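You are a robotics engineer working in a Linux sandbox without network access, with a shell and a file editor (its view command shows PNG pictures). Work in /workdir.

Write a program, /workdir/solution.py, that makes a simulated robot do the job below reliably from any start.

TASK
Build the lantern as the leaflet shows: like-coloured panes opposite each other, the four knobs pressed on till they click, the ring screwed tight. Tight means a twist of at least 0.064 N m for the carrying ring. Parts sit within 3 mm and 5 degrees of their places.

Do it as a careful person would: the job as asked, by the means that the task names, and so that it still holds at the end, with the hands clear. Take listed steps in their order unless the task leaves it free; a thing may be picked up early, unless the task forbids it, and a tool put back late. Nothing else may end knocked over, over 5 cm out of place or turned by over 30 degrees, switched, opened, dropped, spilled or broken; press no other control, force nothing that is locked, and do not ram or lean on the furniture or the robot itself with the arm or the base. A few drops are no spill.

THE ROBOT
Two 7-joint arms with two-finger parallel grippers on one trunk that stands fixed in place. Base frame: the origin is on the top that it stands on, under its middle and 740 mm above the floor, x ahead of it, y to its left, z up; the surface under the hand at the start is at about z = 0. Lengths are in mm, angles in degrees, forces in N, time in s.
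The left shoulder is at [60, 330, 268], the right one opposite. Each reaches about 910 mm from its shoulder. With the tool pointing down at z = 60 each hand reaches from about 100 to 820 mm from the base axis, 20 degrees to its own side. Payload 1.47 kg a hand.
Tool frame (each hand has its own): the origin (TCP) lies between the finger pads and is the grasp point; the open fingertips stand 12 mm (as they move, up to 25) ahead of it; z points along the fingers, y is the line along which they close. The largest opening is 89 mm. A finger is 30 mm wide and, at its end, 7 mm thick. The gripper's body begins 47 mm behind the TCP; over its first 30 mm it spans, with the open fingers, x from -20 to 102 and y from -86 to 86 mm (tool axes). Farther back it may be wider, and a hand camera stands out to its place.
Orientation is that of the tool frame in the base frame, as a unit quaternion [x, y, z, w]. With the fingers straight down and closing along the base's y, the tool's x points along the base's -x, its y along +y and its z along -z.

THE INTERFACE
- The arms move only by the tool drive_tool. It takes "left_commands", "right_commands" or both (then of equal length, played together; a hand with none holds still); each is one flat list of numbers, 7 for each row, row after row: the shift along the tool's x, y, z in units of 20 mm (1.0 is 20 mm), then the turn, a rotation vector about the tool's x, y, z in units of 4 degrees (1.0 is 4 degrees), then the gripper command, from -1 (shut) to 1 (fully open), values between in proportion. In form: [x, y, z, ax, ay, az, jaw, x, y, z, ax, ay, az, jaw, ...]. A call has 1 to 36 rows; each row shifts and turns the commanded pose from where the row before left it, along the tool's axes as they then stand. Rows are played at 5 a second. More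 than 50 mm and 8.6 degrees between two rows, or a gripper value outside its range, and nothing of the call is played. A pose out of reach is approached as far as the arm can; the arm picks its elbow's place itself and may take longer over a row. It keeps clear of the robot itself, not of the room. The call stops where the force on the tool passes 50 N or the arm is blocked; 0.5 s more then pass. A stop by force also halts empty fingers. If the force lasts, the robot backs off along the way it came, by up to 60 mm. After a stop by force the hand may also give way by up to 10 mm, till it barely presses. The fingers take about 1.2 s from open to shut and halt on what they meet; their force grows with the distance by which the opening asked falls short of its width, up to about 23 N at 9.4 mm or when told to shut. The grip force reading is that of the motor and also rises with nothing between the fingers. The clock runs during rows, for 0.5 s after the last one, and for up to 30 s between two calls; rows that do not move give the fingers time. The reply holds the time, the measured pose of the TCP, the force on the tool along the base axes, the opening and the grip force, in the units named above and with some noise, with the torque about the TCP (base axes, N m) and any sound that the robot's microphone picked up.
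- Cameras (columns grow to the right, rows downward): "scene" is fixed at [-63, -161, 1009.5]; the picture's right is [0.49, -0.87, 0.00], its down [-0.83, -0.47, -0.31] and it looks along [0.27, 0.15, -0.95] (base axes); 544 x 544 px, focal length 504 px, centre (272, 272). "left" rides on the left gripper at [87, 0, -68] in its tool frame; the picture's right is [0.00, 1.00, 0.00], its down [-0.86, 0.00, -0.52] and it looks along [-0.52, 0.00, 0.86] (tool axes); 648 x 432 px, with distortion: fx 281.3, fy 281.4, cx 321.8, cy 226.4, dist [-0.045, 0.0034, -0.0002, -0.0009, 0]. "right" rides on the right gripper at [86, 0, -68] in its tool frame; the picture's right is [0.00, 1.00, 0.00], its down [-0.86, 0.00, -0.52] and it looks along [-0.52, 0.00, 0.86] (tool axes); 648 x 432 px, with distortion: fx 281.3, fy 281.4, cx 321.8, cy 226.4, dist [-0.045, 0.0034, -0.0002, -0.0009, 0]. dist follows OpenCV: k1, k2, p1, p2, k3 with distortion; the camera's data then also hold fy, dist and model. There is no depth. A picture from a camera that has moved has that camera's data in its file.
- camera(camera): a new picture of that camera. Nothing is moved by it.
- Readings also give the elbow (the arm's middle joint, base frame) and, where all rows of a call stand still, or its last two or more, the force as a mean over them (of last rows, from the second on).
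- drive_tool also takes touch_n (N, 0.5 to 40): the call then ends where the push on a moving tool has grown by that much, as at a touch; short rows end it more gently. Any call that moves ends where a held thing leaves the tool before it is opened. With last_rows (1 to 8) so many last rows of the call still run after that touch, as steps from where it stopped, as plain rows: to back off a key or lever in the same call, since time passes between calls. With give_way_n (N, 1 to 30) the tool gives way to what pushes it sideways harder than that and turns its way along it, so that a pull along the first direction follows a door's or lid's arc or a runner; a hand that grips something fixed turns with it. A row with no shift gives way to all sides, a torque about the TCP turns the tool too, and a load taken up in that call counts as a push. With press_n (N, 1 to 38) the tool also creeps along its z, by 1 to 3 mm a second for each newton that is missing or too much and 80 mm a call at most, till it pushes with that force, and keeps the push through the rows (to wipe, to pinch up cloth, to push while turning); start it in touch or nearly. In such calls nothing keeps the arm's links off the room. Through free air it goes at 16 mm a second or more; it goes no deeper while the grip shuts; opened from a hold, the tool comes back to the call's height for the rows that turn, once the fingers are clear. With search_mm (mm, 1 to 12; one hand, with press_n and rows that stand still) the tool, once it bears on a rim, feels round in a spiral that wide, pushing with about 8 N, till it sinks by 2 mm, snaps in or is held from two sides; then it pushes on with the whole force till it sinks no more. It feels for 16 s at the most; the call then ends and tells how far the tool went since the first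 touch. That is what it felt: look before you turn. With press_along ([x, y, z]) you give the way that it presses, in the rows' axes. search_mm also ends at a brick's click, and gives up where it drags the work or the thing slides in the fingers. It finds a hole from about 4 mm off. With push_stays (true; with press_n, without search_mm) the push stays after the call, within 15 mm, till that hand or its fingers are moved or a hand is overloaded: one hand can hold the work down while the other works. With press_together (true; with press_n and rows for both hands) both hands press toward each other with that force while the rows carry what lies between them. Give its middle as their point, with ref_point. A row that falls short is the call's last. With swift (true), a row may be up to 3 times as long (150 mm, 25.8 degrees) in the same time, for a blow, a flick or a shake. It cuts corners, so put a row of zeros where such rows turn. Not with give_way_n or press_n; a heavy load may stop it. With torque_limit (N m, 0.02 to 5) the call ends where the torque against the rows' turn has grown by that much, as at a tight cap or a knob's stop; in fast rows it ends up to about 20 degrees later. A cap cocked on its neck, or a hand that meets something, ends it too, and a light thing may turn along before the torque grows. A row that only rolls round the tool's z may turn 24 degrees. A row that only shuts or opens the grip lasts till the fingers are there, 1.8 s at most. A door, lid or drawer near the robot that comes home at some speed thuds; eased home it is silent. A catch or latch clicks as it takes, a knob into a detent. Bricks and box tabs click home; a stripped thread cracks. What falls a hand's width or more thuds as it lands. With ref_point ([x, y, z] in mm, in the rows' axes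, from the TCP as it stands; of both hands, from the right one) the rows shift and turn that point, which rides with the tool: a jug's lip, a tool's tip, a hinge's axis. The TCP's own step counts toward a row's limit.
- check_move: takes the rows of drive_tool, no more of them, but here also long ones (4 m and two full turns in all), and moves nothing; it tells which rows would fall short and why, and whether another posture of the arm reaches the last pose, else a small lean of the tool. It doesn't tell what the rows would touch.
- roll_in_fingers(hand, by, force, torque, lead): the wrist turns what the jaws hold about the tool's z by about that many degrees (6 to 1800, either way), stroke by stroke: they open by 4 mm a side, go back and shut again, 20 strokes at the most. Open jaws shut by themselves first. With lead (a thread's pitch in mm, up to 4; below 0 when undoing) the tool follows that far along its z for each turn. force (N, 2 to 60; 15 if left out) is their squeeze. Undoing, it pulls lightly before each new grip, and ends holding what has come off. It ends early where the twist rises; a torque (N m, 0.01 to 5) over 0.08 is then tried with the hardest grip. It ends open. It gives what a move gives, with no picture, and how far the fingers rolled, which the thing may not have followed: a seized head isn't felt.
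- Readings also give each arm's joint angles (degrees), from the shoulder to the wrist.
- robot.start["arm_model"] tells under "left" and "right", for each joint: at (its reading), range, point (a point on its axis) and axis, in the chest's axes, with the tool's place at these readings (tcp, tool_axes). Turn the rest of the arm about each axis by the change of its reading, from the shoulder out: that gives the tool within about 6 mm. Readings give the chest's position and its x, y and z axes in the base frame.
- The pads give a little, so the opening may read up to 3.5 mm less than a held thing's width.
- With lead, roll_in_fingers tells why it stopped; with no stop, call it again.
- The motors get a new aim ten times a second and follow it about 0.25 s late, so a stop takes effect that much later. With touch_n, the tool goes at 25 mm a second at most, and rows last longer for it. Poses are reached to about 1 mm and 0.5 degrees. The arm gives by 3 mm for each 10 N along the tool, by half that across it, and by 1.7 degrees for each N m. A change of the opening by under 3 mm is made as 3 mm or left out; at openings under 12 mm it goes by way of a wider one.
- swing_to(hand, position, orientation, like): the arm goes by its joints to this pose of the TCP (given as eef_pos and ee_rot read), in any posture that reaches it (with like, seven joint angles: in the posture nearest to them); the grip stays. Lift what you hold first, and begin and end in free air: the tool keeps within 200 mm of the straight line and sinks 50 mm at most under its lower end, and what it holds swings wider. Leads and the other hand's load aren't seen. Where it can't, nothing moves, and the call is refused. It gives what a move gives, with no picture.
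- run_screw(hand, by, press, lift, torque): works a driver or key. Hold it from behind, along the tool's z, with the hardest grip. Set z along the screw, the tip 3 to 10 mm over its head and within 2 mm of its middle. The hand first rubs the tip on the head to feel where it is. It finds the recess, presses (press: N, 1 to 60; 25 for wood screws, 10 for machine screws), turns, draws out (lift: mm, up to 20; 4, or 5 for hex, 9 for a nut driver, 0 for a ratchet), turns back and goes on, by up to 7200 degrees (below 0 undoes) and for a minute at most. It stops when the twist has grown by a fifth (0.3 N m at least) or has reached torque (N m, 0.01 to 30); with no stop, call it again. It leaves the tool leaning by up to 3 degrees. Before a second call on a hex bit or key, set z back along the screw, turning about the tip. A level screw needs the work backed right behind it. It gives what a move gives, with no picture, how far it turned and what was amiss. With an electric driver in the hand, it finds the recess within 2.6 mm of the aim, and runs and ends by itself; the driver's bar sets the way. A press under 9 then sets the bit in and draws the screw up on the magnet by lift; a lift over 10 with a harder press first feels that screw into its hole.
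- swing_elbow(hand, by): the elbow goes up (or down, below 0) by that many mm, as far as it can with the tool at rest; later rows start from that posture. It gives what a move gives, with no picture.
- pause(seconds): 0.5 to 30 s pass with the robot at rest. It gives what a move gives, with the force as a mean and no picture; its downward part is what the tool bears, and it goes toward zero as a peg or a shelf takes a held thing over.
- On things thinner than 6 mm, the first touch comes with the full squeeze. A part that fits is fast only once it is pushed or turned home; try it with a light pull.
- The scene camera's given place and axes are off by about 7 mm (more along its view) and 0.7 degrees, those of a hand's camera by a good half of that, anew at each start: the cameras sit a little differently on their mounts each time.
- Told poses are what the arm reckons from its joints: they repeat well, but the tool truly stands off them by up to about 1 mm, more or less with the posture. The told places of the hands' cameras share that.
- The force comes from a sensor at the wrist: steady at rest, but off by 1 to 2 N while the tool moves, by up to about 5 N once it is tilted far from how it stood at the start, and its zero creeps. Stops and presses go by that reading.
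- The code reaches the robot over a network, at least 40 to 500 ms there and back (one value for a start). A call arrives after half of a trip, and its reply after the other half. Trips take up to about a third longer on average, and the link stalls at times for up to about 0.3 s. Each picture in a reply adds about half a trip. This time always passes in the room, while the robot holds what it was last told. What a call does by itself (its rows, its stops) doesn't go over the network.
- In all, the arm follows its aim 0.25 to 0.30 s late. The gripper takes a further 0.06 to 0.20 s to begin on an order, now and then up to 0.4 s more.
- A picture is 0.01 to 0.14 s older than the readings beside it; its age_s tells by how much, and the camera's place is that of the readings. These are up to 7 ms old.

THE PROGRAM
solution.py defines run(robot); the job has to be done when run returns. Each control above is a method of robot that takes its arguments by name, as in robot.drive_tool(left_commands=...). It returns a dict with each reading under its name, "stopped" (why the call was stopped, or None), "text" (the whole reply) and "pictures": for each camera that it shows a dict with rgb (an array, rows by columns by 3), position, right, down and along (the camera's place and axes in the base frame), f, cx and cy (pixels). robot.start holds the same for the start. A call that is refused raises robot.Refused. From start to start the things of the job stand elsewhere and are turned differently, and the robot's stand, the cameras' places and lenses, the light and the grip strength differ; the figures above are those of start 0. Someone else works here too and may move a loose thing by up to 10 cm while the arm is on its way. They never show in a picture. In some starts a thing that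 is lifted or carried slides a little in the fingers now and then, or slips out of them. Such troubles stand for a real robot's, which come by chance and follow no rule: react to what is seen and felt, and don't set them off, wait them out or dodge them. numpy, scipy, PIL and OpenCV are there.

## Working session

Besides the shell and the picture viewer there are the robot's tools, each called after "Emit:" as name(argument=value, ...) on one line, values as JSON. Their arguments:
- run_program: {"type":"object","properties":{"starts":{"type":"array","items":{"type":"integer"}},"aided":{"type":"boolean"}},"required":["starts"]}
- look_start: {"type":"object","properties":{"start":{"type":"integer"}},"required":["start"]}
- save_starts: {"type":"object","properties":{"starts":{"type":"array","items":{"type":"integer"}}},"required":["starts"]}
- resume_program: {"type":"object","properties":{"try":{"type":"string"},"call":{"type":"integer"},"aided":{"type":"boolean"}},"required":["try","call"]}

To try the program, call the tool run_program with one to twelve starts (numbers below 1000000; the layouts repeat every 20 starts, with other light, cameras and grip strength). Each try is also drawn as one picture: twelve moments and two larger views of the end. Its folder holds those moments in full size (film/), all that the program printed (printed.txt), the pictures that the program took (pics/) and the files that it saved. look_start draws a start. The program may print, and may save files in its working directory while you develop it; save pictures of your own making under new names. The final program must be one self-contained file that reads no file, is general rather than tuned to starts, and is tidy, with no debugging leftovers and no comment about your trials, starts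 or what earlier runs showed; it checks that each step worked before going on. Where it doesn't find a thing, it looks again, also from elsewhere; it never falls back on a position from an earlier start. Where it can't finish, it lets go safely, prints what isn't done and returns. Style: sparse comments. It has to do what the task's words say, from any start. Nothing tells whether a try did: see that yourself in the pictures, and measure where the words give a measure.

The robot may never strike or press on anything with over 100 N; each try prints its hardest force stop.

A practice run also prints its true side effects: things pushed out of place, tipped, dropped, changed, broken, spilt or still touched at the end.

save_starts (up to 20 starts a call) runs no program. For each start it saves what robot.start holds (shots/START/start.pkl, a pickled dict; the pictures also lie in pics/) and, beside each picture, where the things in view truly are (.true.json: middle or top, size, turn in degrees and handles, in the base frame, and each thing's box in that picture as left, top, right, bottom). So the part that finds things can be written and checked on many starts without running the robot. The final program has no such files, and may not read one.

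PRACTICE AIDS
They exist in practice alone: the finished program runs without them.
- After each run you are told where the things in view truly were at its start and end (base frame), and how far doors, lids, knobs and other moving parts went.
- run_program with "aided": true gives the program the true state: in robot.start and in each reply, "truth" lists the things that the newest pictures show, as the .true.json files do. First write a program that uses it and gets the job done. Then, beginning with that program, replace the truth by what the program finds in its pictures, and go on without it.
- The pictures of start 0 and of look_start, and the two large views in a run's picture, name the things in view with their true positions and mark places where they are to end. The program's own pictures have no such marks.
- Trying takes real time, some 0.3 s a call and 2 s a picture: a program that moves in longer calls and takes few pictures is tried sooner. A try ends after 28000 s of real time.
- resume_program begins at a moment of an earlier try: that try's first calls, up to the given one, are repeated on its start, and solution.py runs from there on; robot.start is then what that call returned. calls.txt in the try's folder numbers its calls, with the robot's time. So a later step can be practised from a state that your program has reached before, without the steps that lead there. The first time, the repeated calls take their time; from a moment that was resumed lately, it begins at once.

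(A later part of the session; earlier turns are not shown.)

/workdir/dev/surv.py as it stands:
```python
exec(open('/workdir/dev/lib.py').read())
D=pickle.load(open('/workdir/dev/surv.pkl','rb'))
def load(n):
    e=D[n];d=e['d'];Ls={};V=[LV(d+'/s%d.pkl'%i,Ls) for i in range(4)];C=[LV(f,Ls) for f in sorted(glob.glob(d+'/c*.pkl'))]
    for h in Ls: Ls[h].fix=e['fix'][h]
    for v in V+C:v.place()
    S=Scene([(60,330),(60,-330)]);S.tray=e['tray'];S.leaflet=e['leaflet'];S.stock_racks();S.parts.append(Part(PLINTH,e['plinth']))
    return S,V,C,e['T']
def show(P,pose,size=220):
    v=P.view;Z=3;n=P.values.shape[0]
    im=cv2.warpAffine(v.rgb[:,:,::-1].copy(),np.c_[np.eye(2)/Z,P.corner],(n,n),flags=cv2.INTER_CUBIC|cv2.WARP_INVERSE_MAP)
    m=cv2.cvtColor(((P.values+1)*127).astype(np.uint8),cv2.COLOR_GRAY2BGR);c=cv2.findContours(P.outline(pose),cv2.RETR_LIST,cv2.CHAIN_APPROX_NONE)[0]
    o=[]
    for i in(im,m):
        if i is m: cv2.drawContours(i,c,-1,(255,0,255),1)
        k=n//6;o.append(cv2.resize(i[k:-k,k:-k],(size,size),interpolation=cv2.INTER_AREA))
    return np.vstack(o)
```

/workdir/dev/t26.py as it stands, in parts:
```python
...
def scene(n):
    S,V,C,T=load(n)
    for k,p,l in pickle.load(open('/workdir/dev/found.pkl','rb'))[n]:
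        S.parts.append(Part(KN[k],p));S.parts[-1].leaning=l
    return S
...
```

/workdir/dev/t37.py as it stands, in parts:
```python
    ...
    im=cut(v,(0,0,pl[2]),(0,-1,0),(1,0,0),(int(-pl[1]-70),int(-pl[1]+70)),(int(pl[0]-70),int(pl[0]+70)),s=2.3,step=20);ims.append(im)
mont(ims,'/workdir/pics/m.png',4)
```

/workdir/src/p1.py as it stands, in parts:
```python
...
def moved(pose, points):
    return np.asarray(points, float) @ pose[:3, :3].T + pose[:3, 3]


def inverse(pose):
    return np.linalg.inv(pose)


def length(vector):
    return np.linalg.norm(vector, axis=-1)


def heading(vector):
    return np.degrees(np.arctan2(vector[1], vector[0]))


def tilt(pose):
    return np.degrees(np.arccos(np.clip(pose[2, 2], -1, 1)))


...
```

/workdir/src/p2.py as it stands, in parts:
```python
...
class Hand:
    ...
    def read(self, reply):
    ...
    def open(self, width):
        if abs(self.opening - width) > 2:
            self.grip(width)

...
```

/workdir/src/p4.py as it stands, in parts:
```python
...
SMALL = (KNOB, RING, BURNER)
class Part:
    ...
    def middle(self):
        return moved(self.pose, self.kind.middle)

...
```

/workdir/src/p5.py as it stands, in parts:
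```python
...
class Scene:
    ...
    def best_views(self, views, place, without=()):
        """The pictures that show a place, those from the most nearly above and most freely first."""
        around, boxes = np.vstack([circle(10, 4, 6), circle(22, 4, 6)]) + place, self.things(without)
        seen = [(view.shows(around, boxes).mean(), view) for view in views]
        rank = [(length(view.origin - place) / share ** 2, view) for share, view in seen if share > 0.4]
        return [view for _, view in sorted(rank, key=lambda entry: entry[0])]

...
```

```bash
cd /workdir && cat dev/t26.py dev/t27.py; ls shots | head -30; python3 -c "
import json,glob
f=sorted(glob.glob('shots/7/*/*.true.json')+glob.glob('shots/7/*.true.json'));print(f)
print(json.dumps(json.load(open(f[0])))[:2500])"
```

```text
exec(open('/workdir/dev/surv.py').read())
class RB: start=pickle.load(open('/workdir/shots/0/start.pkl','rb'))
H=[Hand(RB,'left'),Hand(RB,'right')]
KN={k.name:k for k in SMALL}
def scene(n):
    S,V,C,T=load(n)
    for k,p,l in pickle.load(open('/workdir/dev/found.pkl','rb'))[n]:
        S.parts.append(Part(KN[k],p));S.parts[-1].leaning=l
    return S
def rs(r): return 'none' if r is None else '%s c%.1f t%.0f'%(r.hand.name[0],r.cost,180-tilt(r.goal))
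if __name__=='__main__':
  for n in [int(a) for a in sys.argv[1:]] or sorted(D):
    S=scene(n);o=[];t0=time.time()
    for p in S.parts:
        if p.kind in SMALL or p.kind is PLINTH:
            r=next(easiest(pick_routes(S,H,p,fitting_grasps(p))),None);s=p.kind.name[0]+':'+rs(r)
            if r is None and p.kind in SMALL:
                t1=time.time();r=next(easiest(pick_routes(S,H,p,any_grasps(p)),3),None);s+=' %s any:'%p.middle.round()+rs(r)+' %.0fs'%(time.time()-t1)
            o.append(s)
    print(n,' | '.join(o),round(time.time()-t0,1),flush=True)
exec(open('/workdir/dev/t26.py').read().split("if __name__")[0])
S=scene(32)
for x,y in ((300,0),(300,70),(300,-60),(260,0),(340,0)):
    site=flat(x,y,12,0);L=S.with_lantern(site);L.parts=[]
    L.parts=[Part(PLINTH,site),Part(ROOF,site@shift(z=132.5))]+[Part(POST,site@shift(43*i,43*j,22)) for i,j in CORNERS]
    for kind,seats in((KNOB,[shift(43*i,43*j,138) for i,j in CORNERS]),(RING,[shift(z=190)])):
        p=Part(kind,kind.pose((0,0,20),0,kind.lying[0]));g=next(fitting_grasps(p))
        for s in seats:
            o=[]
            for h in H:
                t0=time.time();R=sorted(filter(None,seat_routes(L,h,kind,g.held,g.opening,site@s)),key=lambda r:r.cost)
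                o.append('%s n%d '%(h.name[0],len(R))+' '.join('%.0f:%.1f'%(heading(r.goal[:3,2]),r.cost) for r in R[:3])+(str(R[0].joints.round()) if R else '')+' %.1fs'%(time.time()-t0))
            print(x,y,kind.name,s[:2,3],' | '.join(o))
print(g.held.round(2),g.width)
0
1
10
11
12
13
14
15
16
17
18
19
2
3
4
5
6
7
8
9
['shots/7/pics/000_left.true.json', 'shots/7/pics/000_right.true.json', 'shots/7/pics/000_scene.true.json']
{"time_s": 0.0, "things": [{"name": "lantern plinth", "centre": [241.0, 86.0, 34.0], "size": [128.0, 128.0, 43.0], "yaw": 37.0, "tilt": 0, "foot_top_z": [12.0, 55.0], "box": [183, -14, 360, 104]}, {"name": "copper oil burner", "centre": [488.0, 229.0, 19.0], "size": [42.0, 42.0, 32.0], "yaw": 50.0, "tilt": 76, "foot_top_z": [-11.0, 49.0], "box": [369, 206, 399, 233]}, {"name": "grooved post", "centre": [415.0, 405.0, 78.0], "size": [14.0, 14.0, 124.0], "yaw": -91.0, "tilt": 0, "foot_top_z": [16.0, 140.0], "box": [518, 173, 589, 219]}, {"name": "red jali pane", "centre": [373.0, -77.0, 63.0], "size": [78.0, 3.0, 93.0], "yaw": -1.0, "tilt": 2, "foot_top_z": [16.0, 109.0], "box": [98, 108, 161, 199]}, {"name": "grooved post", "centre": [414.0, 355.0, 78.0], "size": [14.0, 14.0, 124.0], "yaw": -91.0, "tilt": 0, "foot_top_z": [16.0, 140.0], "box": [482, 171, 543, 218]}, {"name": "green jali pane", "centre": [371.0, -177.0, 63.0], "size": [78.0, 3.0, 93.0], "yaw": -1.0, "tilt": 2, "foot_top_z": [16.0, 109.0], "box": [-2, 108, 73, 197]}, {"name": "grooved post", "centre": [413.0, 305.0, 78.0], "size": [14.0, 14.0, 124.0], "yaw": -91.0, "tilt": 0, "foot_top_z": [16.0, 140.0], "box": [446, 169, 497, 217]}, {"name": "red jali pane", "centre": [372.0, -127.0, 63.0], "size": [78.0, 3.0, 93.0], "yaw": -1.0, "tilt": 2, "foot_top_z": [16.0, 109.0], "box": [47,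 108, 117, 197]}, {"name": "grooved post", "centre": [411.0, 256.0, 78.0], "size": [14.0, 14.0, 124.0], "yaw": -91.0, "tilt": 0, "foot_top_z": [16.0, 140.0], "box": [408, 168, 448, 215]}, {"name": "green jali pane", "centre": [370.0, -227.0, 63.0], "size": [78.0, 3.0, 93.0], "yaw": -1.0, "tilt": 2, "foot_top_z": [16.0, 109.0], "box": [-24, 108, 30, 196]}, {"name": "domed lantern roof", "centre": [293.0, 338.0, 53.0], "size": [112.0, 112.0, 65.0], "yaw": -91.0, "tilt": 0, "foot_top_z": [20.0, 85.0], "box": [439, 9, 573, 127]}, {"name": "acorn knob", "centre": [268.0, -127.0, 20.0], "size": [16.0, 16.0, 26.0], "yaw": -157.0, "tilt": 87, "foot_top_z": [10.0, 30.0], "box": [70, 36, 97, 56]}, {"name": "acorn knob", "centre": [408.0, -265.0, 20.0], "size": [16.0, 16.0, 26.0], "yaw": -141.0, "tilt": 87, "foot_top_z": [10.0, 30.0]}, {"name": "acorn knob", "centre": [193.0, -186.0, 8.0], "size": [16.0, 16.0, 26.0], "yaw": 111.0, "tilt": 87, "foot_top_z": [-4.0, 20.0]}, {"name": "acorn knob", "centre": [476.0, -226.0, 8.0], "size": [16.0, 16.0, 26.0], "yaw": -12.0, "tilt": 92, "foot_top_z": [-2.0, 18.0], "box": [76, 201, 96, 
```

```bash
cd /workdir && (timeout 570 python3 dev/t26.py 2>&1 | cut -c1-330)
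```

```text
20 p:r c0.3 t1 | b:none [429. 268.  18.] any:l c7.8 t14 0s | r:l c0.6 t0 | k:none [ 237. -131.   20.] any:l c9.5 t0 1s | k:none [ 345. -283.    8.] any:l c7.8 t0 0s | k:none [ 408. -234.   13.] any:r c7.0 t14 0s | k:none [ 142. -276.   10.] any:l c28.2 t31 3s 5.5
21 p:r c0.5 t1 | b:r c1.0 t0 | r:none [339. 304.  18.] any:l c6.4 t0 1s | k:none [ 286. -110.   20.] any:l c9.4 t0 1s | k:none [250. -13.  20.] any:l c0.7 t0 0s | k:none [304.  14.  20.] any:r c3.7 t0 0s | k:none [ 298. -226.    8.] any:l c14.0 t0 1s 4.0
22 p:r c0.7 t0 | b:r c0.7 t0 | r:none [408. 129.  15.] any:r c0.8 t0 0s | k:none [ 222. -234.   20.] any:l c9.6 t0 1s | k:none [251. -85.  20.] any:l c0.3 t0 0s | k:none [ 267. -325.    8.] any:l c7.2 t0 0s | k:l c1.4 t0 2.8
23 p:l c0.5 t8 | b:r c1.0 t0 | r:l c1.6 t0 | k:none [ 304. -237.   20.] any:l c6.3 t0 1s | k:none [193. 146.   8.] any:none 3s | k:none [ 405. -251.   20.] any:none 3s | k:none [187. 115.   8.] any:r c4.1 t0 0s 7.5
24 p:r c0.4 t1 | b:r c0.6 t0 | k:l c1.5 t0 | r:none [452. 266.  14.] any:none 4s | k:l c2.1 t0 | k:none [200.   4.   8.] any:l c14.2 t0 1s | k:none [ 457. -239.   20.] any:r c10.7 t0 1s 6.7
25 p:r c0.2 t0 | b:none [422. 190.  18.] any:l c9.2 t14 1s | r:none [283. 118.  18.] any:r c0.6 t0 0s | k:none [183. -99.  20.] any:l c6.1 t0 0s | k:none [ 248. -142.   20.] any:l c5.9 t0 0s | k:r c0.6 t0 | k:none [ 265. -356.   20.] any:r c20.8 t0 1s 3.4
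26 p:r c0.3 t0 | b:r c0.7 t0 | r:none [467. 293.   6.] any:none 5s | k:l c1.0 t0 | k:none [283. -19.  20.] any:r c0.8 t0 0s | k:none [ 307. -106.   20.] any:l c13.3 t14 2s | k:none [ 302. -175.   20.] any:l c12.2 t0 2s 9.4
27 p:r c0.2 t0 | b:none [488. 230.  18.] any:l c4.4 t0 0s | r:none [400. 187.  18.] any:l c2.4 t0 0s | k:none [ 267. -127.   20.] any:l c5.9 t0 0s | k:none [ 191. -185.    8.] any:l c7.7 t0 0s | k:none [ 475. -225.    8.] any:r c5.2 t0 0s | k:none [ 402. -262.   22.] any:none 3s 4.6
28 p:l c0.6 t0 | b:none [419.  44.  18.] any:l c0.3 t0 0s | r:none [403. -75.  13.] any:l c0.6 t0 0s | k:none [ 201. -292.   20.] any:l c11.7 t14 1s | k:none [ 183. -236.   20.] any:r c9.1 t0 0s | k:l c0.8 t0 | k:none [ 361. -401.   20.] any:r c12.7 t0 1s 3.1
29 p:r c0.2 t1 | b:r c0.7 t0 | r:l c1.5 t0 | k:none [218. 135.  20.] any:r c2.1 t0 0s | k:r c1.9 t0 | k:none [ 257. -110.   20.] any:l c10.9 t0 2s | k:none [ 154. -239.   10.] any:r c18.0 t14 1s 5.4
30 p:r c0.5 t8 | b:r c0.9 t0 | r:l c0.8 t0 | k:r c1.8 t0 | k:none [278. -98.  20.] any:l c7.4 t14 1s | k:none [ 270. -130.   20.] any:l c12.6 t0 3s | k:none [ 191. -122.    8.] any:l c10.1 t0 1s 5.6
31 p:r c0.2 t0 | b:r c0.9 t0 | r:none [404. -25.  18.] any:r c10.2 t0 1s | k:none [ 196. -233.    8.] any:r c14.2 t0 0s | k:none [ 440. -284.    8.] any:r c4.6 t0 0s | k:none [ 308. -275.    8.] any:l c7.8 t0 0s | k:l c1.4 t0 3.3
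32 p:l c0.2 t0 | b:r c0.8 t0 | r:none [ 457. -133.   14.] any:r c8.4 t31 1s | k:r c1.0 t0 | k:none [ 379. -259.   20.] any:l c12.3 t0 1s | k:none [ 441. -258.   20.] any:r c2.3 t0 0s | k:none [ 191. -257.   13.] any:l c5.1 t14 0s 3.9
34 p:r c0.2 t1 | b:l c0.3 t0 | r:l c1.4 t0 | k:none [ 210. -337.   20.] any:r c13.8 t14 1s | k:none [ 270. -117.   20.] any:r c4.0 t0 0s | k:none [ 143. -241.   10.] any:none 3s | k:r c1.5 t0 5.8
35 p:r c0.2 t0 | b:none [435. -80.  18.] any:r c0.4 t0 0s | r:none [ 411. -148.   14.] any:l c5.0 t28 0s | k:none [ 202. -264.   20.] any:l c13.0 t14 1s | k:r c1.1 t0 | k:none [ 175. -352.   22.] any:r c13.5 t28 1s | k:none [ 169. -154.   22.] any:l c1.1 t0 0s 3.9
36 p:l c5.2 t8 | b:r c1.0 t0 | r:r c1.5 t0 | k:none [ 225. -298.    8.] any:r c15.0 t0 1s | k:none [ 163. -240.    8.] any:r c16.8 t14 1s | k:none [163.  40.   8.] any:r c14.5 t0 2s | k:none [168. -51.   8.] any:l c6.3 t0 0s 4.4
38 p:l c0.4 t0 | b:none [ 477. -171.   18.] any:r c10.5 t14 1s | r:none [456. 221.  14.] any:l c8.7 t31 1s | k:l c0.7 t0 | k:l c2.9 t0 | k:none [182. -74.   8.] any:l c4.3 t0 0s | k:none [ 182. -107.    8.] any:l c9.0 t0 0s 3.5
39 p:r c0.5 t0 | b:none [478. 170.  18.] any:l c0.7 t0 0s | r:none [463. -99.  14.] any:r c5.1 t28 1s | k:r c0.5 t0 | k:r c1.2 t0 | k:none [ 212. -244.   20.] any:r c9.6 t0 0s | k:none [ 437. -254.   20.] any:r c1.7 t0 0s 2.3
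```

```bash
cd /workdir && cat > dev/t38.py <<'E'
exec(open('/workdir/dev/t26.py').read().split("if __name__")[0])
ims=[]
for n,pl in ((23,(405,-251,20)),(27,(402,-262,20)),(24,(452,266,14)),(26,(467,293,6)),(34,(143,-241,10)),(20,(142,-276,10))):
    S,V,C,T=load(n);S=scene(n);pl=np.array(pl,float)
    p=min([p for p in S.parts if p.kind in SMALL],key=lambda p:length(p.middle-pl))
    v=S.best_views(V+C,pl)[0]
    print(n,p.kind.name,'tray-local',moved(inverse(S.tray),p.middle),'dir',heading((inverse(S.tray)@p.pose)[:3,2]),'tilt',tilt(p.pose),p.leaning,'from base',length(p.middle[:2]-(60,-330)))
    im=cut(v,(pl[0],pl[1],pl[2]),(0,-1,0),(1,0,0),(-60,60),(-60,60),s=4,step=20)
    cv2.putText(im,str(n),(20,40),0,1,(255,255,255),2);ims.append(im)
cv2.imwrite('pics/m.png',np.vstack([np.hstack(ims[:3]),np.hstack(ims[3:])]))
E
python3 dev/t38.py
```

```text
23 knob tray-local [  74.14 -346.16   20.  ] dir 164.8418174802284 tilt 87.0 False from base 353.9711278901436
27 knob tray-local [  74.92 -347.5    22.49] dir 157.59612142624488 tilt 134.0 False from base 348.9279793832334
24 ring tray-local [122.6  167.69  13.74] dir -74.54735963404842 tilt 115.60061782436352 True from base 712.8651615978357
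26 ring tray-local [135.47 197.47   6.3 ] dir -76.49837824435859 tilt 99.0 False from base 744.4848376493471
34 knob tray-local [-136.8  -235.32   10.5 ] dir 122.78010670873061 tilt 134.0 False from base 122.02706188438972
20 knob tray-local [-137.32 -373.07   10.49] dir 126.0509727025918 tilt 134.0 False from base 98.58675614631406
```

View /workdir/pics/m.png

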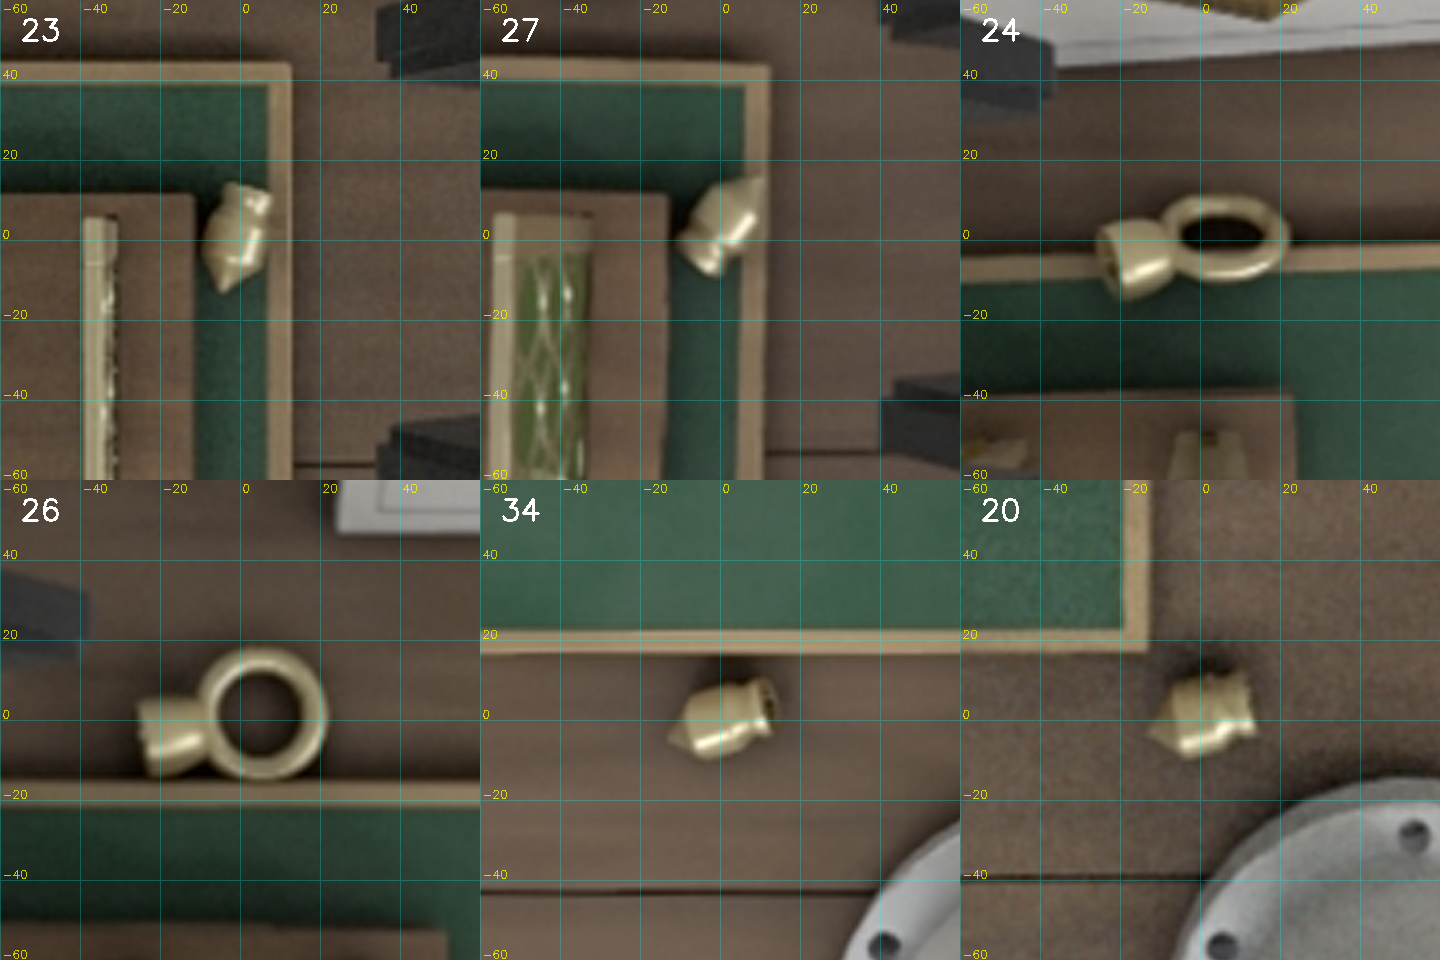

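```bash
cd /workdir && grep -n -B8 -A6 "left the tool" runs/014_start45/log.txt | cut -c1-220 | head -50; echo; grep -nE "load post" runs/013_start46/log.txt | head; echo; for r in 014_start42 014_start51; do echo $r; grep -nE "short by|FAILED|STEP" runs/$r/log.txt | cut -c1-100 | tr '\n' ';' ; echo; done
```

```text
145-  sight burner (406.2 188.6 14.6 | yaw 96.6 tilt 76.0 dir 7) fill 0.99 con 1.35
146-  loose burner at [421.7 190.3  18.5] tilt 76 dir 7 TRUE d [ 0.7  0.3 -0.5] tilt 76 yaw -82.0
147-  202.6 l [424.8 183.8  85.3] e [ 0.5 -0.2  0.5] F [-0.5 -0.1 -0.3] Tz -0.02 op 54.8 
148-  204.0 l [424.5 184.2  67.4] e [0.2 0.2 0.1] F [-0.5 -0.1  0. ] Tz -0.01 op 54.8 
149-  206.7 l [425.  183.7  34.9] e [ 0.7 -0.3  0.1] F [-0.2  0.  -0.1] Tz 0.0 op 54.8 {'touch_n': 5}
150-  209.0 l [424.8 183.4  35.1] e [ 0.5 -0.6  0.3] F [-0.4 -0.2  0. ] Tz -0.02 op 41.2 
151-  210.1 l [424.8 183.4  35.1] e [ 0.5 -0.6  0.3] F [-0.2 -0.3 -0.1] Tz -0.01 op 41.2 
152-  211.9 l [424.9 183.5  55.6] e [ 0.6 -0.5  0.8] F [-0.3 -0.4 -1.2] Tz -0.03 op 41.2 
153:  213.6 l [424.8 183.6  85.2] e [ 0.5 -0.4  0.4] F [-0.5 -0.2 -0.4] Tz -0.02 op 30.0  stopped in row 3 (left hand): the held thing left the tool
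154:FAILED the left hand was stopped (stopped in row 3 (left hand): the held thing left the tool; the commanded pose is now the measured one)
155-  215.4 l [423.3 184.7 215.1] e [-0.8  0.5  0.1] F [-0.5 -0.2  0.1] Tz -0.03 op 0.0 
156-STEP mount burner [ 0.  0. 38.]
157-FAILED no hand can get there
158-STEP mount burner [ 0.  0. 38.]
159-FAILED no hand can get there
160-STEP mount burner [ 0.  0. 38.]

191:  load post [ 3.   0.2 -2.9] [-0.2 -0.5 -0. ] q 0.49
197:  load post [-2.6 -0.3  6.3] [ 0.2 -1.5  0.1] q 0.63
226:  load post [1.1 0.1 1.2] [-0.2 -2.  -0.1] q 0.57
230:  load post [-0.4  0.2  0.1] [-0.1  0.1 -0.2] q 0.74
259:  load post [3.4 0.1 7.5] [-0.  -1.1 -0. ] q 0.58
263:  load post [-1.2 -0.1  6.1] [-0.   0.2  0. ] q 0.63
295:  load post [-0.4 -0.   1.4] [-0.1 -1.8  0. ] q 0.45
299:  load post [ 3.1  0.2 -0.8] [-0.1 -1.1 -0.1] q 0.67
316:  load post [-2.4 -0.1 -0.2] [ 0.1  0.6 -0. ] q 0.68

014_start42
1:STEP survey;104:STEP set_plinth;110:   check right hand would fall short: row 1, 2 (row 1: the arm would meet the other arm; short b;131:STEP tidy;132:STEP mount burner [ 0.  0. 38.];167:  short by 3.3;171:  short by 3.0;176:  pressed, short by 0.5;182:STEP mount post [ 43. -43.  22.];209:  short by 1.5;216:STEP mount post [43. 43. 22.];243:  short by 16.8;247:  short by 16.8;251:  short by 16.8;255:  short by 16.9;259:  short by 16.8;261:FAILED the post does not go into its seat;264:STEP mount post [43. 43. 22.];276:  short by 0.5;283:STEP mount post [-43. -43.  22.];314:  short by 16.9;318:  short by 17.4;322:  short by 17.4;326:  short by 17.4;330:  short by 17.5;332:FAILED the post does not go into its seat;335:STEP mount post [-43. -43.  22.];346:  short by 16.3;350:  short by 17.9;354:  short by 17.9;358:  short by 17.8;362:  short by 17.8;364:FAILED the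 post does not go into its seat;367:STEP mount post [-43. -43.  22.];379:  short by 1.7;386:STEP mount post [-43.  43.  22.];415:  short by 16.8;419:  short by 17.0;424:  short by 0.8;431:STEP tidy;432:STEP mount pane [-43.   0.  38.] True;440:FAILED the pane is no longer where it was;442:STEP mount pane [-43.   0.  38.] True;469:  short by 0.1;476:STEP mount pane [43. -0. 38.] True;
014_start51
1:STEP survey;101:STEP set_plinth;155:FAILED the left hand was stopped (stopped in row 3 (left hand): the held thing left the tool; th;158:STEP set_plinth;172:FAILED the fingers missed the plinth;175:STEP set_plinth;196:STEP tidy;197:STEP mount burner [ 0.  0. 38.];234:  short by 2.6;238:  pressed, short by 2.3;244:STEP mount post [ 43. -43.  22.];271:  short by 0.5;278:STEP mount post [43. 43. 22.];306:  short by 1.1;313:STEP mount post [-43. -43.  22.];340:  short by 16.7;344:  short by 16.5;349:  short by 0.6;356:STEP mount post [-43.  43.  22.];386:  short by 0.8;393:STEP tidy;394:STEP mount pane [-43.   0.  38.] True;423:  short by 4.4;429:  pressed, short by 3.4;434:  short by 3.3;438:  pressed, short by 3.4;443:  short by 4.7;448:  pressed, short by 3.8;453:  short by 3.6;456:  pressed, short by 3.6;461:  short by 17.1;465:  pressed, short by 11.9;467:FAILED the pane does not go into its seat;470:STEP mount pane [-43.   0.  38.] True;482:  short by 6.5;486:  pressed, short by 5.8;491:  short by 5.4;495:  pressed, short by 5.2;500:  short by 7.4;504:  pressed, short by 6.9;509:  short by 5.3;513:  pressed, short by 5.4;518:  short by 17.2;522:  pressed, short by 13.2;524:FAILED the pane does not go into its seat;527:STEP mount pane [-43.   0.  38.] True;539:  short by 21.0;542:  pressed, short by 16.6;547:  short by 24.8;553:  pressed, short by 16.9;558:  short by 19.8;562: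  pressed, short by 15.6;565:  short by 99.1;567:FAILED the pane does not go into its seat;570:STEP mount pane [-43.   0.  38.] True;582:  short by 9.5;588:  pressed, short by 7.6;593:  short by 7.6;596:  pressed, short by 7.3;601:  short by 8.2;605:  pressed, short by 7.7;610:  short by 7.6;614:  pressed, short by 8.0;617:  short by 97.5;619:FAILED the pane does not go into its seat;622:STEP mount pane [-43.   0.  38.] True;634:  short by 5.8;639:  pressed, short by 5.1;644:  short by 5.0;648:  pressed, short by 5.0;653:  short by 13.8;658:  pressed, short by 5.5;663:  short by 18.3;667:  pressed, short by 6.0;672:  short by 6.4;677:  pressed, short by 4.5;679:FAILED the pane does not go into its seat;
```

```bash
cd /workdir && awk '/STEP mount post/{c++} c==2' runs/014_start47/log.txt | cut -c1-200; awk '/STEP mount knob/{c++} c==1' runs/014_start47/log.txt | tail -32 | cut -c1-220
```

```text
STEP mount post [43. 43. 22.]
 route left cost 0.5 (410.9 255.4 116.0 | yaw -91.3 tilt 180.0 dir 167) [ 12. -23.  -0. 128.  -0.  75. -79.]
  579.0 l [249.5 -13.9 278.1] e [-0.8 -0.  -0.8] F [-0.1 -0.5 -0.2] Tz 0.02 op 32.5 
  581.1 l [410.6 256.1 298.4] e [-0.3  0.7  0.4] F [ 0.  -0.4  0.1] Tz 0.02 op 32.5 {'swing': [12.0, -23.0, -0.0, 128.0, -0.0, 75.0, -79.0]}
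  583.4 l [410.5 255.5 179.6] e [-0.4  0.1 -0.4] F [ 0.  -0.6  0.1] Tz 0.02 op 32.5 
  pic 082_grab_post
  sight post (411.3 256.3 16.0 | yaw -91.2 tilt 0.0 dir 78) matched 0.84
  loose post at [411.3 256.3  78. ] tilt 0 dir 78 TRUE d [0.3 1.3 0. ] tilt 0 yaw -91.0
  585.2 l [411.4 256.3 180. ] e [0.1 0.  0. ] F [ 0.  -0.5 -0.1] Tz 0.02 op 32.5 
  586.5 l [411.6 256.5 157.5] e [ 0.3  0.2 -0.1] F [ 0.1 -0.3  0.2] Tz 0.02 op 32.5 
  589.6 l [412.1 256.7 115.6] e [ 0.8  0.4 -0.4] F [-0.2 -0.2  0.3] Tz 0.02 op 32.5 {'touch_n': 5}
  591.5 l [411.9 256.7 115.2] e [ 0.6  0.4 -0.8] F [-0.3 -0.3  0. ] Tz 0.02 op 14.0 
  592.7 l [411.9 256.7 115.2] e [ 0.6  0.4 -0.8] F [-0.2 -0.2  0.1] Tz 0.02 op 14.0 
  594.8 l [411.6 256.4 142. ] e [0.3 0.1 0.4] F [-0.2 -0.3 -1.2] Tz 0.01 op 14.0 
  596.5 l [411.1 256.3 180.1] e [-0.2  0.   0.1] F [-0.1 -0.1 -1.3] Tz 0.01 op 14.0 
  pic 083_held_post
  load post [ 0.  -0.1 -1.5] [-0. -0.  0.] q 0.65
  held post at [411.4 256.2 143.2] tilt 0 dir 69 TRUE d [0.4 1.2 0.2] tilt 0 yaw -91.0
 route left cost 0.4 (336.8 -16.2 132.5 | yaw -91.6 tilt 180.0 dir 1) [ 51.  -7.   0. 113.  -0.  74. -40.]
  600.8 l [337.7 -16.5 179. ] e [ 0.9 -0.3 -1.5] F [-0.3 -0.3 -1.1] Tz 0.02 op 14.0 
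  pic 084_over_post
  load post [-0.  -0.1  0. ] [-0. -0.  0.] q 0.71
  held post at [337.9 -16.2 142.8] tilt 0 dir -129 TRUE d [-0.1  0.8  0.8] tilt 0 yaw -91.0
  lantern [ 0.1 -0.7  0.2] 0.0 matched 0.60
  602.6 l [336.7 -17.  180.9] e [-0.1 -0.1  0.4] F [-0.2 -0.4 -1.1] Tz 0.02 op 14.0 
  604.7 l [336.4 -16.5 152.4] e [-0.4  0.4 -0.1] F [-0.2 -0.5 -0.8] Tz 0.02 op 14.0 {'touch_n': 4}
  606.9 l [337.1 -16.3 142.7] e [ 0.3  0.6 -0.8] F [ 0.2 -0.6 -1.1] Tz 0.02 op 14.0 {'touch_n': 4}
  608.7 l [337.3 -16.5 133.3] e [0.5 0.4 4.8] F [-0.6 -0.3  0.5] Tz 0.02 op 14.0 {'touch_n': 6} stopped in row 4 (left hand): touch
  short by 0.8
  610.3 l [337.4 -16.5 133.3] e [0.1 0.  0. ] F [-0.4 -0.5  0.2] Tz 0.02 op 32.5 
  612.0 l [336.2 -16.7 157.9] e [-0.8 -0.  -0.4] F [-0.2 -0.5 -0.1] Tz 0.01 op 32.5 
  613.4 l [336.3 -16.9 180.1] e [-0.5 -0.  -0.4] F [-0.2 -0.5 -0.2] Tz 0.02 op 32.5 
  pic 085_done_post
  fitted post at [337.  -16.9  96. ] tilt 0 dir -1 TRUE d [ 0.  -0.9  0. ] tilt 0 yaw -92.0
  verify [ 0.1  1.5 -0. ] 0.60
  1002.7 l [275.9 201.1  72.2] e [-1.2  0.3  0.5] F [ 0.3 -0.5  0.2] Tz 0.02 op 28.0 
  1005.4 l [276.4 200.5  39.4] e [-0.7 -0.3  0.2] F [-0.1 -0.5  0. ] Tz 0.02 op 28.0 {'touch_n': 5}
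  1007.1 l [276.2 200.6  39.4] e [-0.9 -0.2  0.2] F [ 0.1 -0.5  0.1] Tz 0.02 op 15.5 
  1008.3 l [276.2 200.6  39.4] e [-0.9 -0.2  0.2] F [ 0.  -0.4 -0.2] Tz 0.02 op 15.5 
  1010.2 l [276.4 201.   59.9] e [-0.7  0.2  0.7] F [ 0.  -0.6 -0.3] Tz 0.01 op 15.5 
  1011.8 l [276.7 200.6  90. ] e [-0.4 -0.2  0.8] F [-0.1 -0.6 -0.4] Tz 0.01 op 15.5 
  pic 121_held_knob
  load knob [ 0.3 -0.1 -0.4] [ 1.7  0.  -0. ] q 0.82
  held knob at [269.8 200.8  70.8] tilt 89 dir 1 TRUE d [-1.2 -0.2  0.8] tilt 92 yaw 79.0
 route left cost 2.2 (353.4 82.9 170.2 | yaw -136.5 tilt 91.3 dir -136) [   4.   16.    1.  115.   59.  118. -140.]
  1016.4 l [276.7 200.9 276.3] e [-0.6  0.2 -0.6] F [-0.1 -0.7 -0.4] Tz 0.01 op 15.5 
  1021.0 l [354.   83.1 304.6] e [0.6 0.2 0. ] F [-0.3 -0.2 -0.7] Tz 0.02 op 15.5 {'swing': [4.0, 16.0, 1.0, 115.0, 59.0, 118.0, -140.0]}
  1023.3 l [353.5  83.2 204. ] e [ 0.1  0.3 -0.2] F [-0.4 -0.5 -0.7] Tz -0.01 op 15.5 
  pic 122_over_knob
  held knob at [339.4  69.8 197.5] tilt 0 dir -11 TRUE d [ 0.4 -0.2 -0.5] tilt 3 yaw 32.0
  lantern [-0.6 -0.5  0.9] -0.2 matched 0.83
  1025.1 l [353.3  81.5 204.1] e [ 0.3 -0.6 -0.1] F [-0.3 -0.5 -0.6] Tz -0.01 op 15.5 
  1026.8 l [353.3  82.  183.7] e [ 0.3 -0.1 -0.5] F [-0.2 -0.3 -0.8] Tz 0.0 op 15.5 {'touch_n': 4}
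  1028.9 l [353.1  82.2 174.9] e [ 0.1  0.1 -0.3] F [-0.7 -0.3 -0.3] Tz -0.02 op 15.5 {'touch_n': 4}
  1030.7 l [353.2  81.9 169. ] e [ 0.2 -0.2  2.8] F [-0.6 -0.1  1.7] Tz 0.0 op 15.5 {'touch_n': 6} stopped in row 3 (left hand): touch
  short by -1.2
  1032.3 l [353.2  82.  168.9] e [ 0.   0.1 -0.1] F [-0.3 -0.4 -0.5] Tz 0.0 op 28.8 
  1034.0 l [353.3  82.  193.5] e [ 0.2 -0.1 -0.5] F [-0.4 -0.7 -0.3] Tz -0.02 op 28.8 
  1035.3 l [353.4  82.1 204.1] e [ 0.4 -0.  -0.1] F [-0.4 -0.5 -0.3] Tz 0.0 op 28.8 
  pic 123_done_knob
  fitted knob at [339.2  69.  163. ] tilt 0 dir 4 TRUE d [0.2 0.  0. ] tilt 0 yaw 32.0
  1037.7 l [353.4  82.1 203.9] e [ 0.1  0.1 -0.3] F [-0.3 -0.5 -0.3] Tz 0.0 op 0.0 
  1038.8 l [348.   77.8 202.2] e [ 0.   0.6 -1. ] F [-0.1 -0.4 -0.4] Tz -0.03 op 0.0 
  1041.3 l [347.9  77.8 190.7] e [-0.1  0.6  3.5] F [-0.5 -0.4  0.9] Tz 0.02 op 0.0 {'touch_n': 4} stopped in row 8 (left hand): touch
  tip at -0.5
  1043.9 l [348.9  76.2 189.2] e [ 1.  -1.6 -1.5] F [-1.1  1.2 24.7] Tz 0.0 op 0.0 {'press_n': 25} heard: snap
  1045.8 l [348.3  78.3 189.6] e [-0.5  1.8 -9.6] F [-0.2 -0.4  0.8] Tz -0.02 op 0.0 
```

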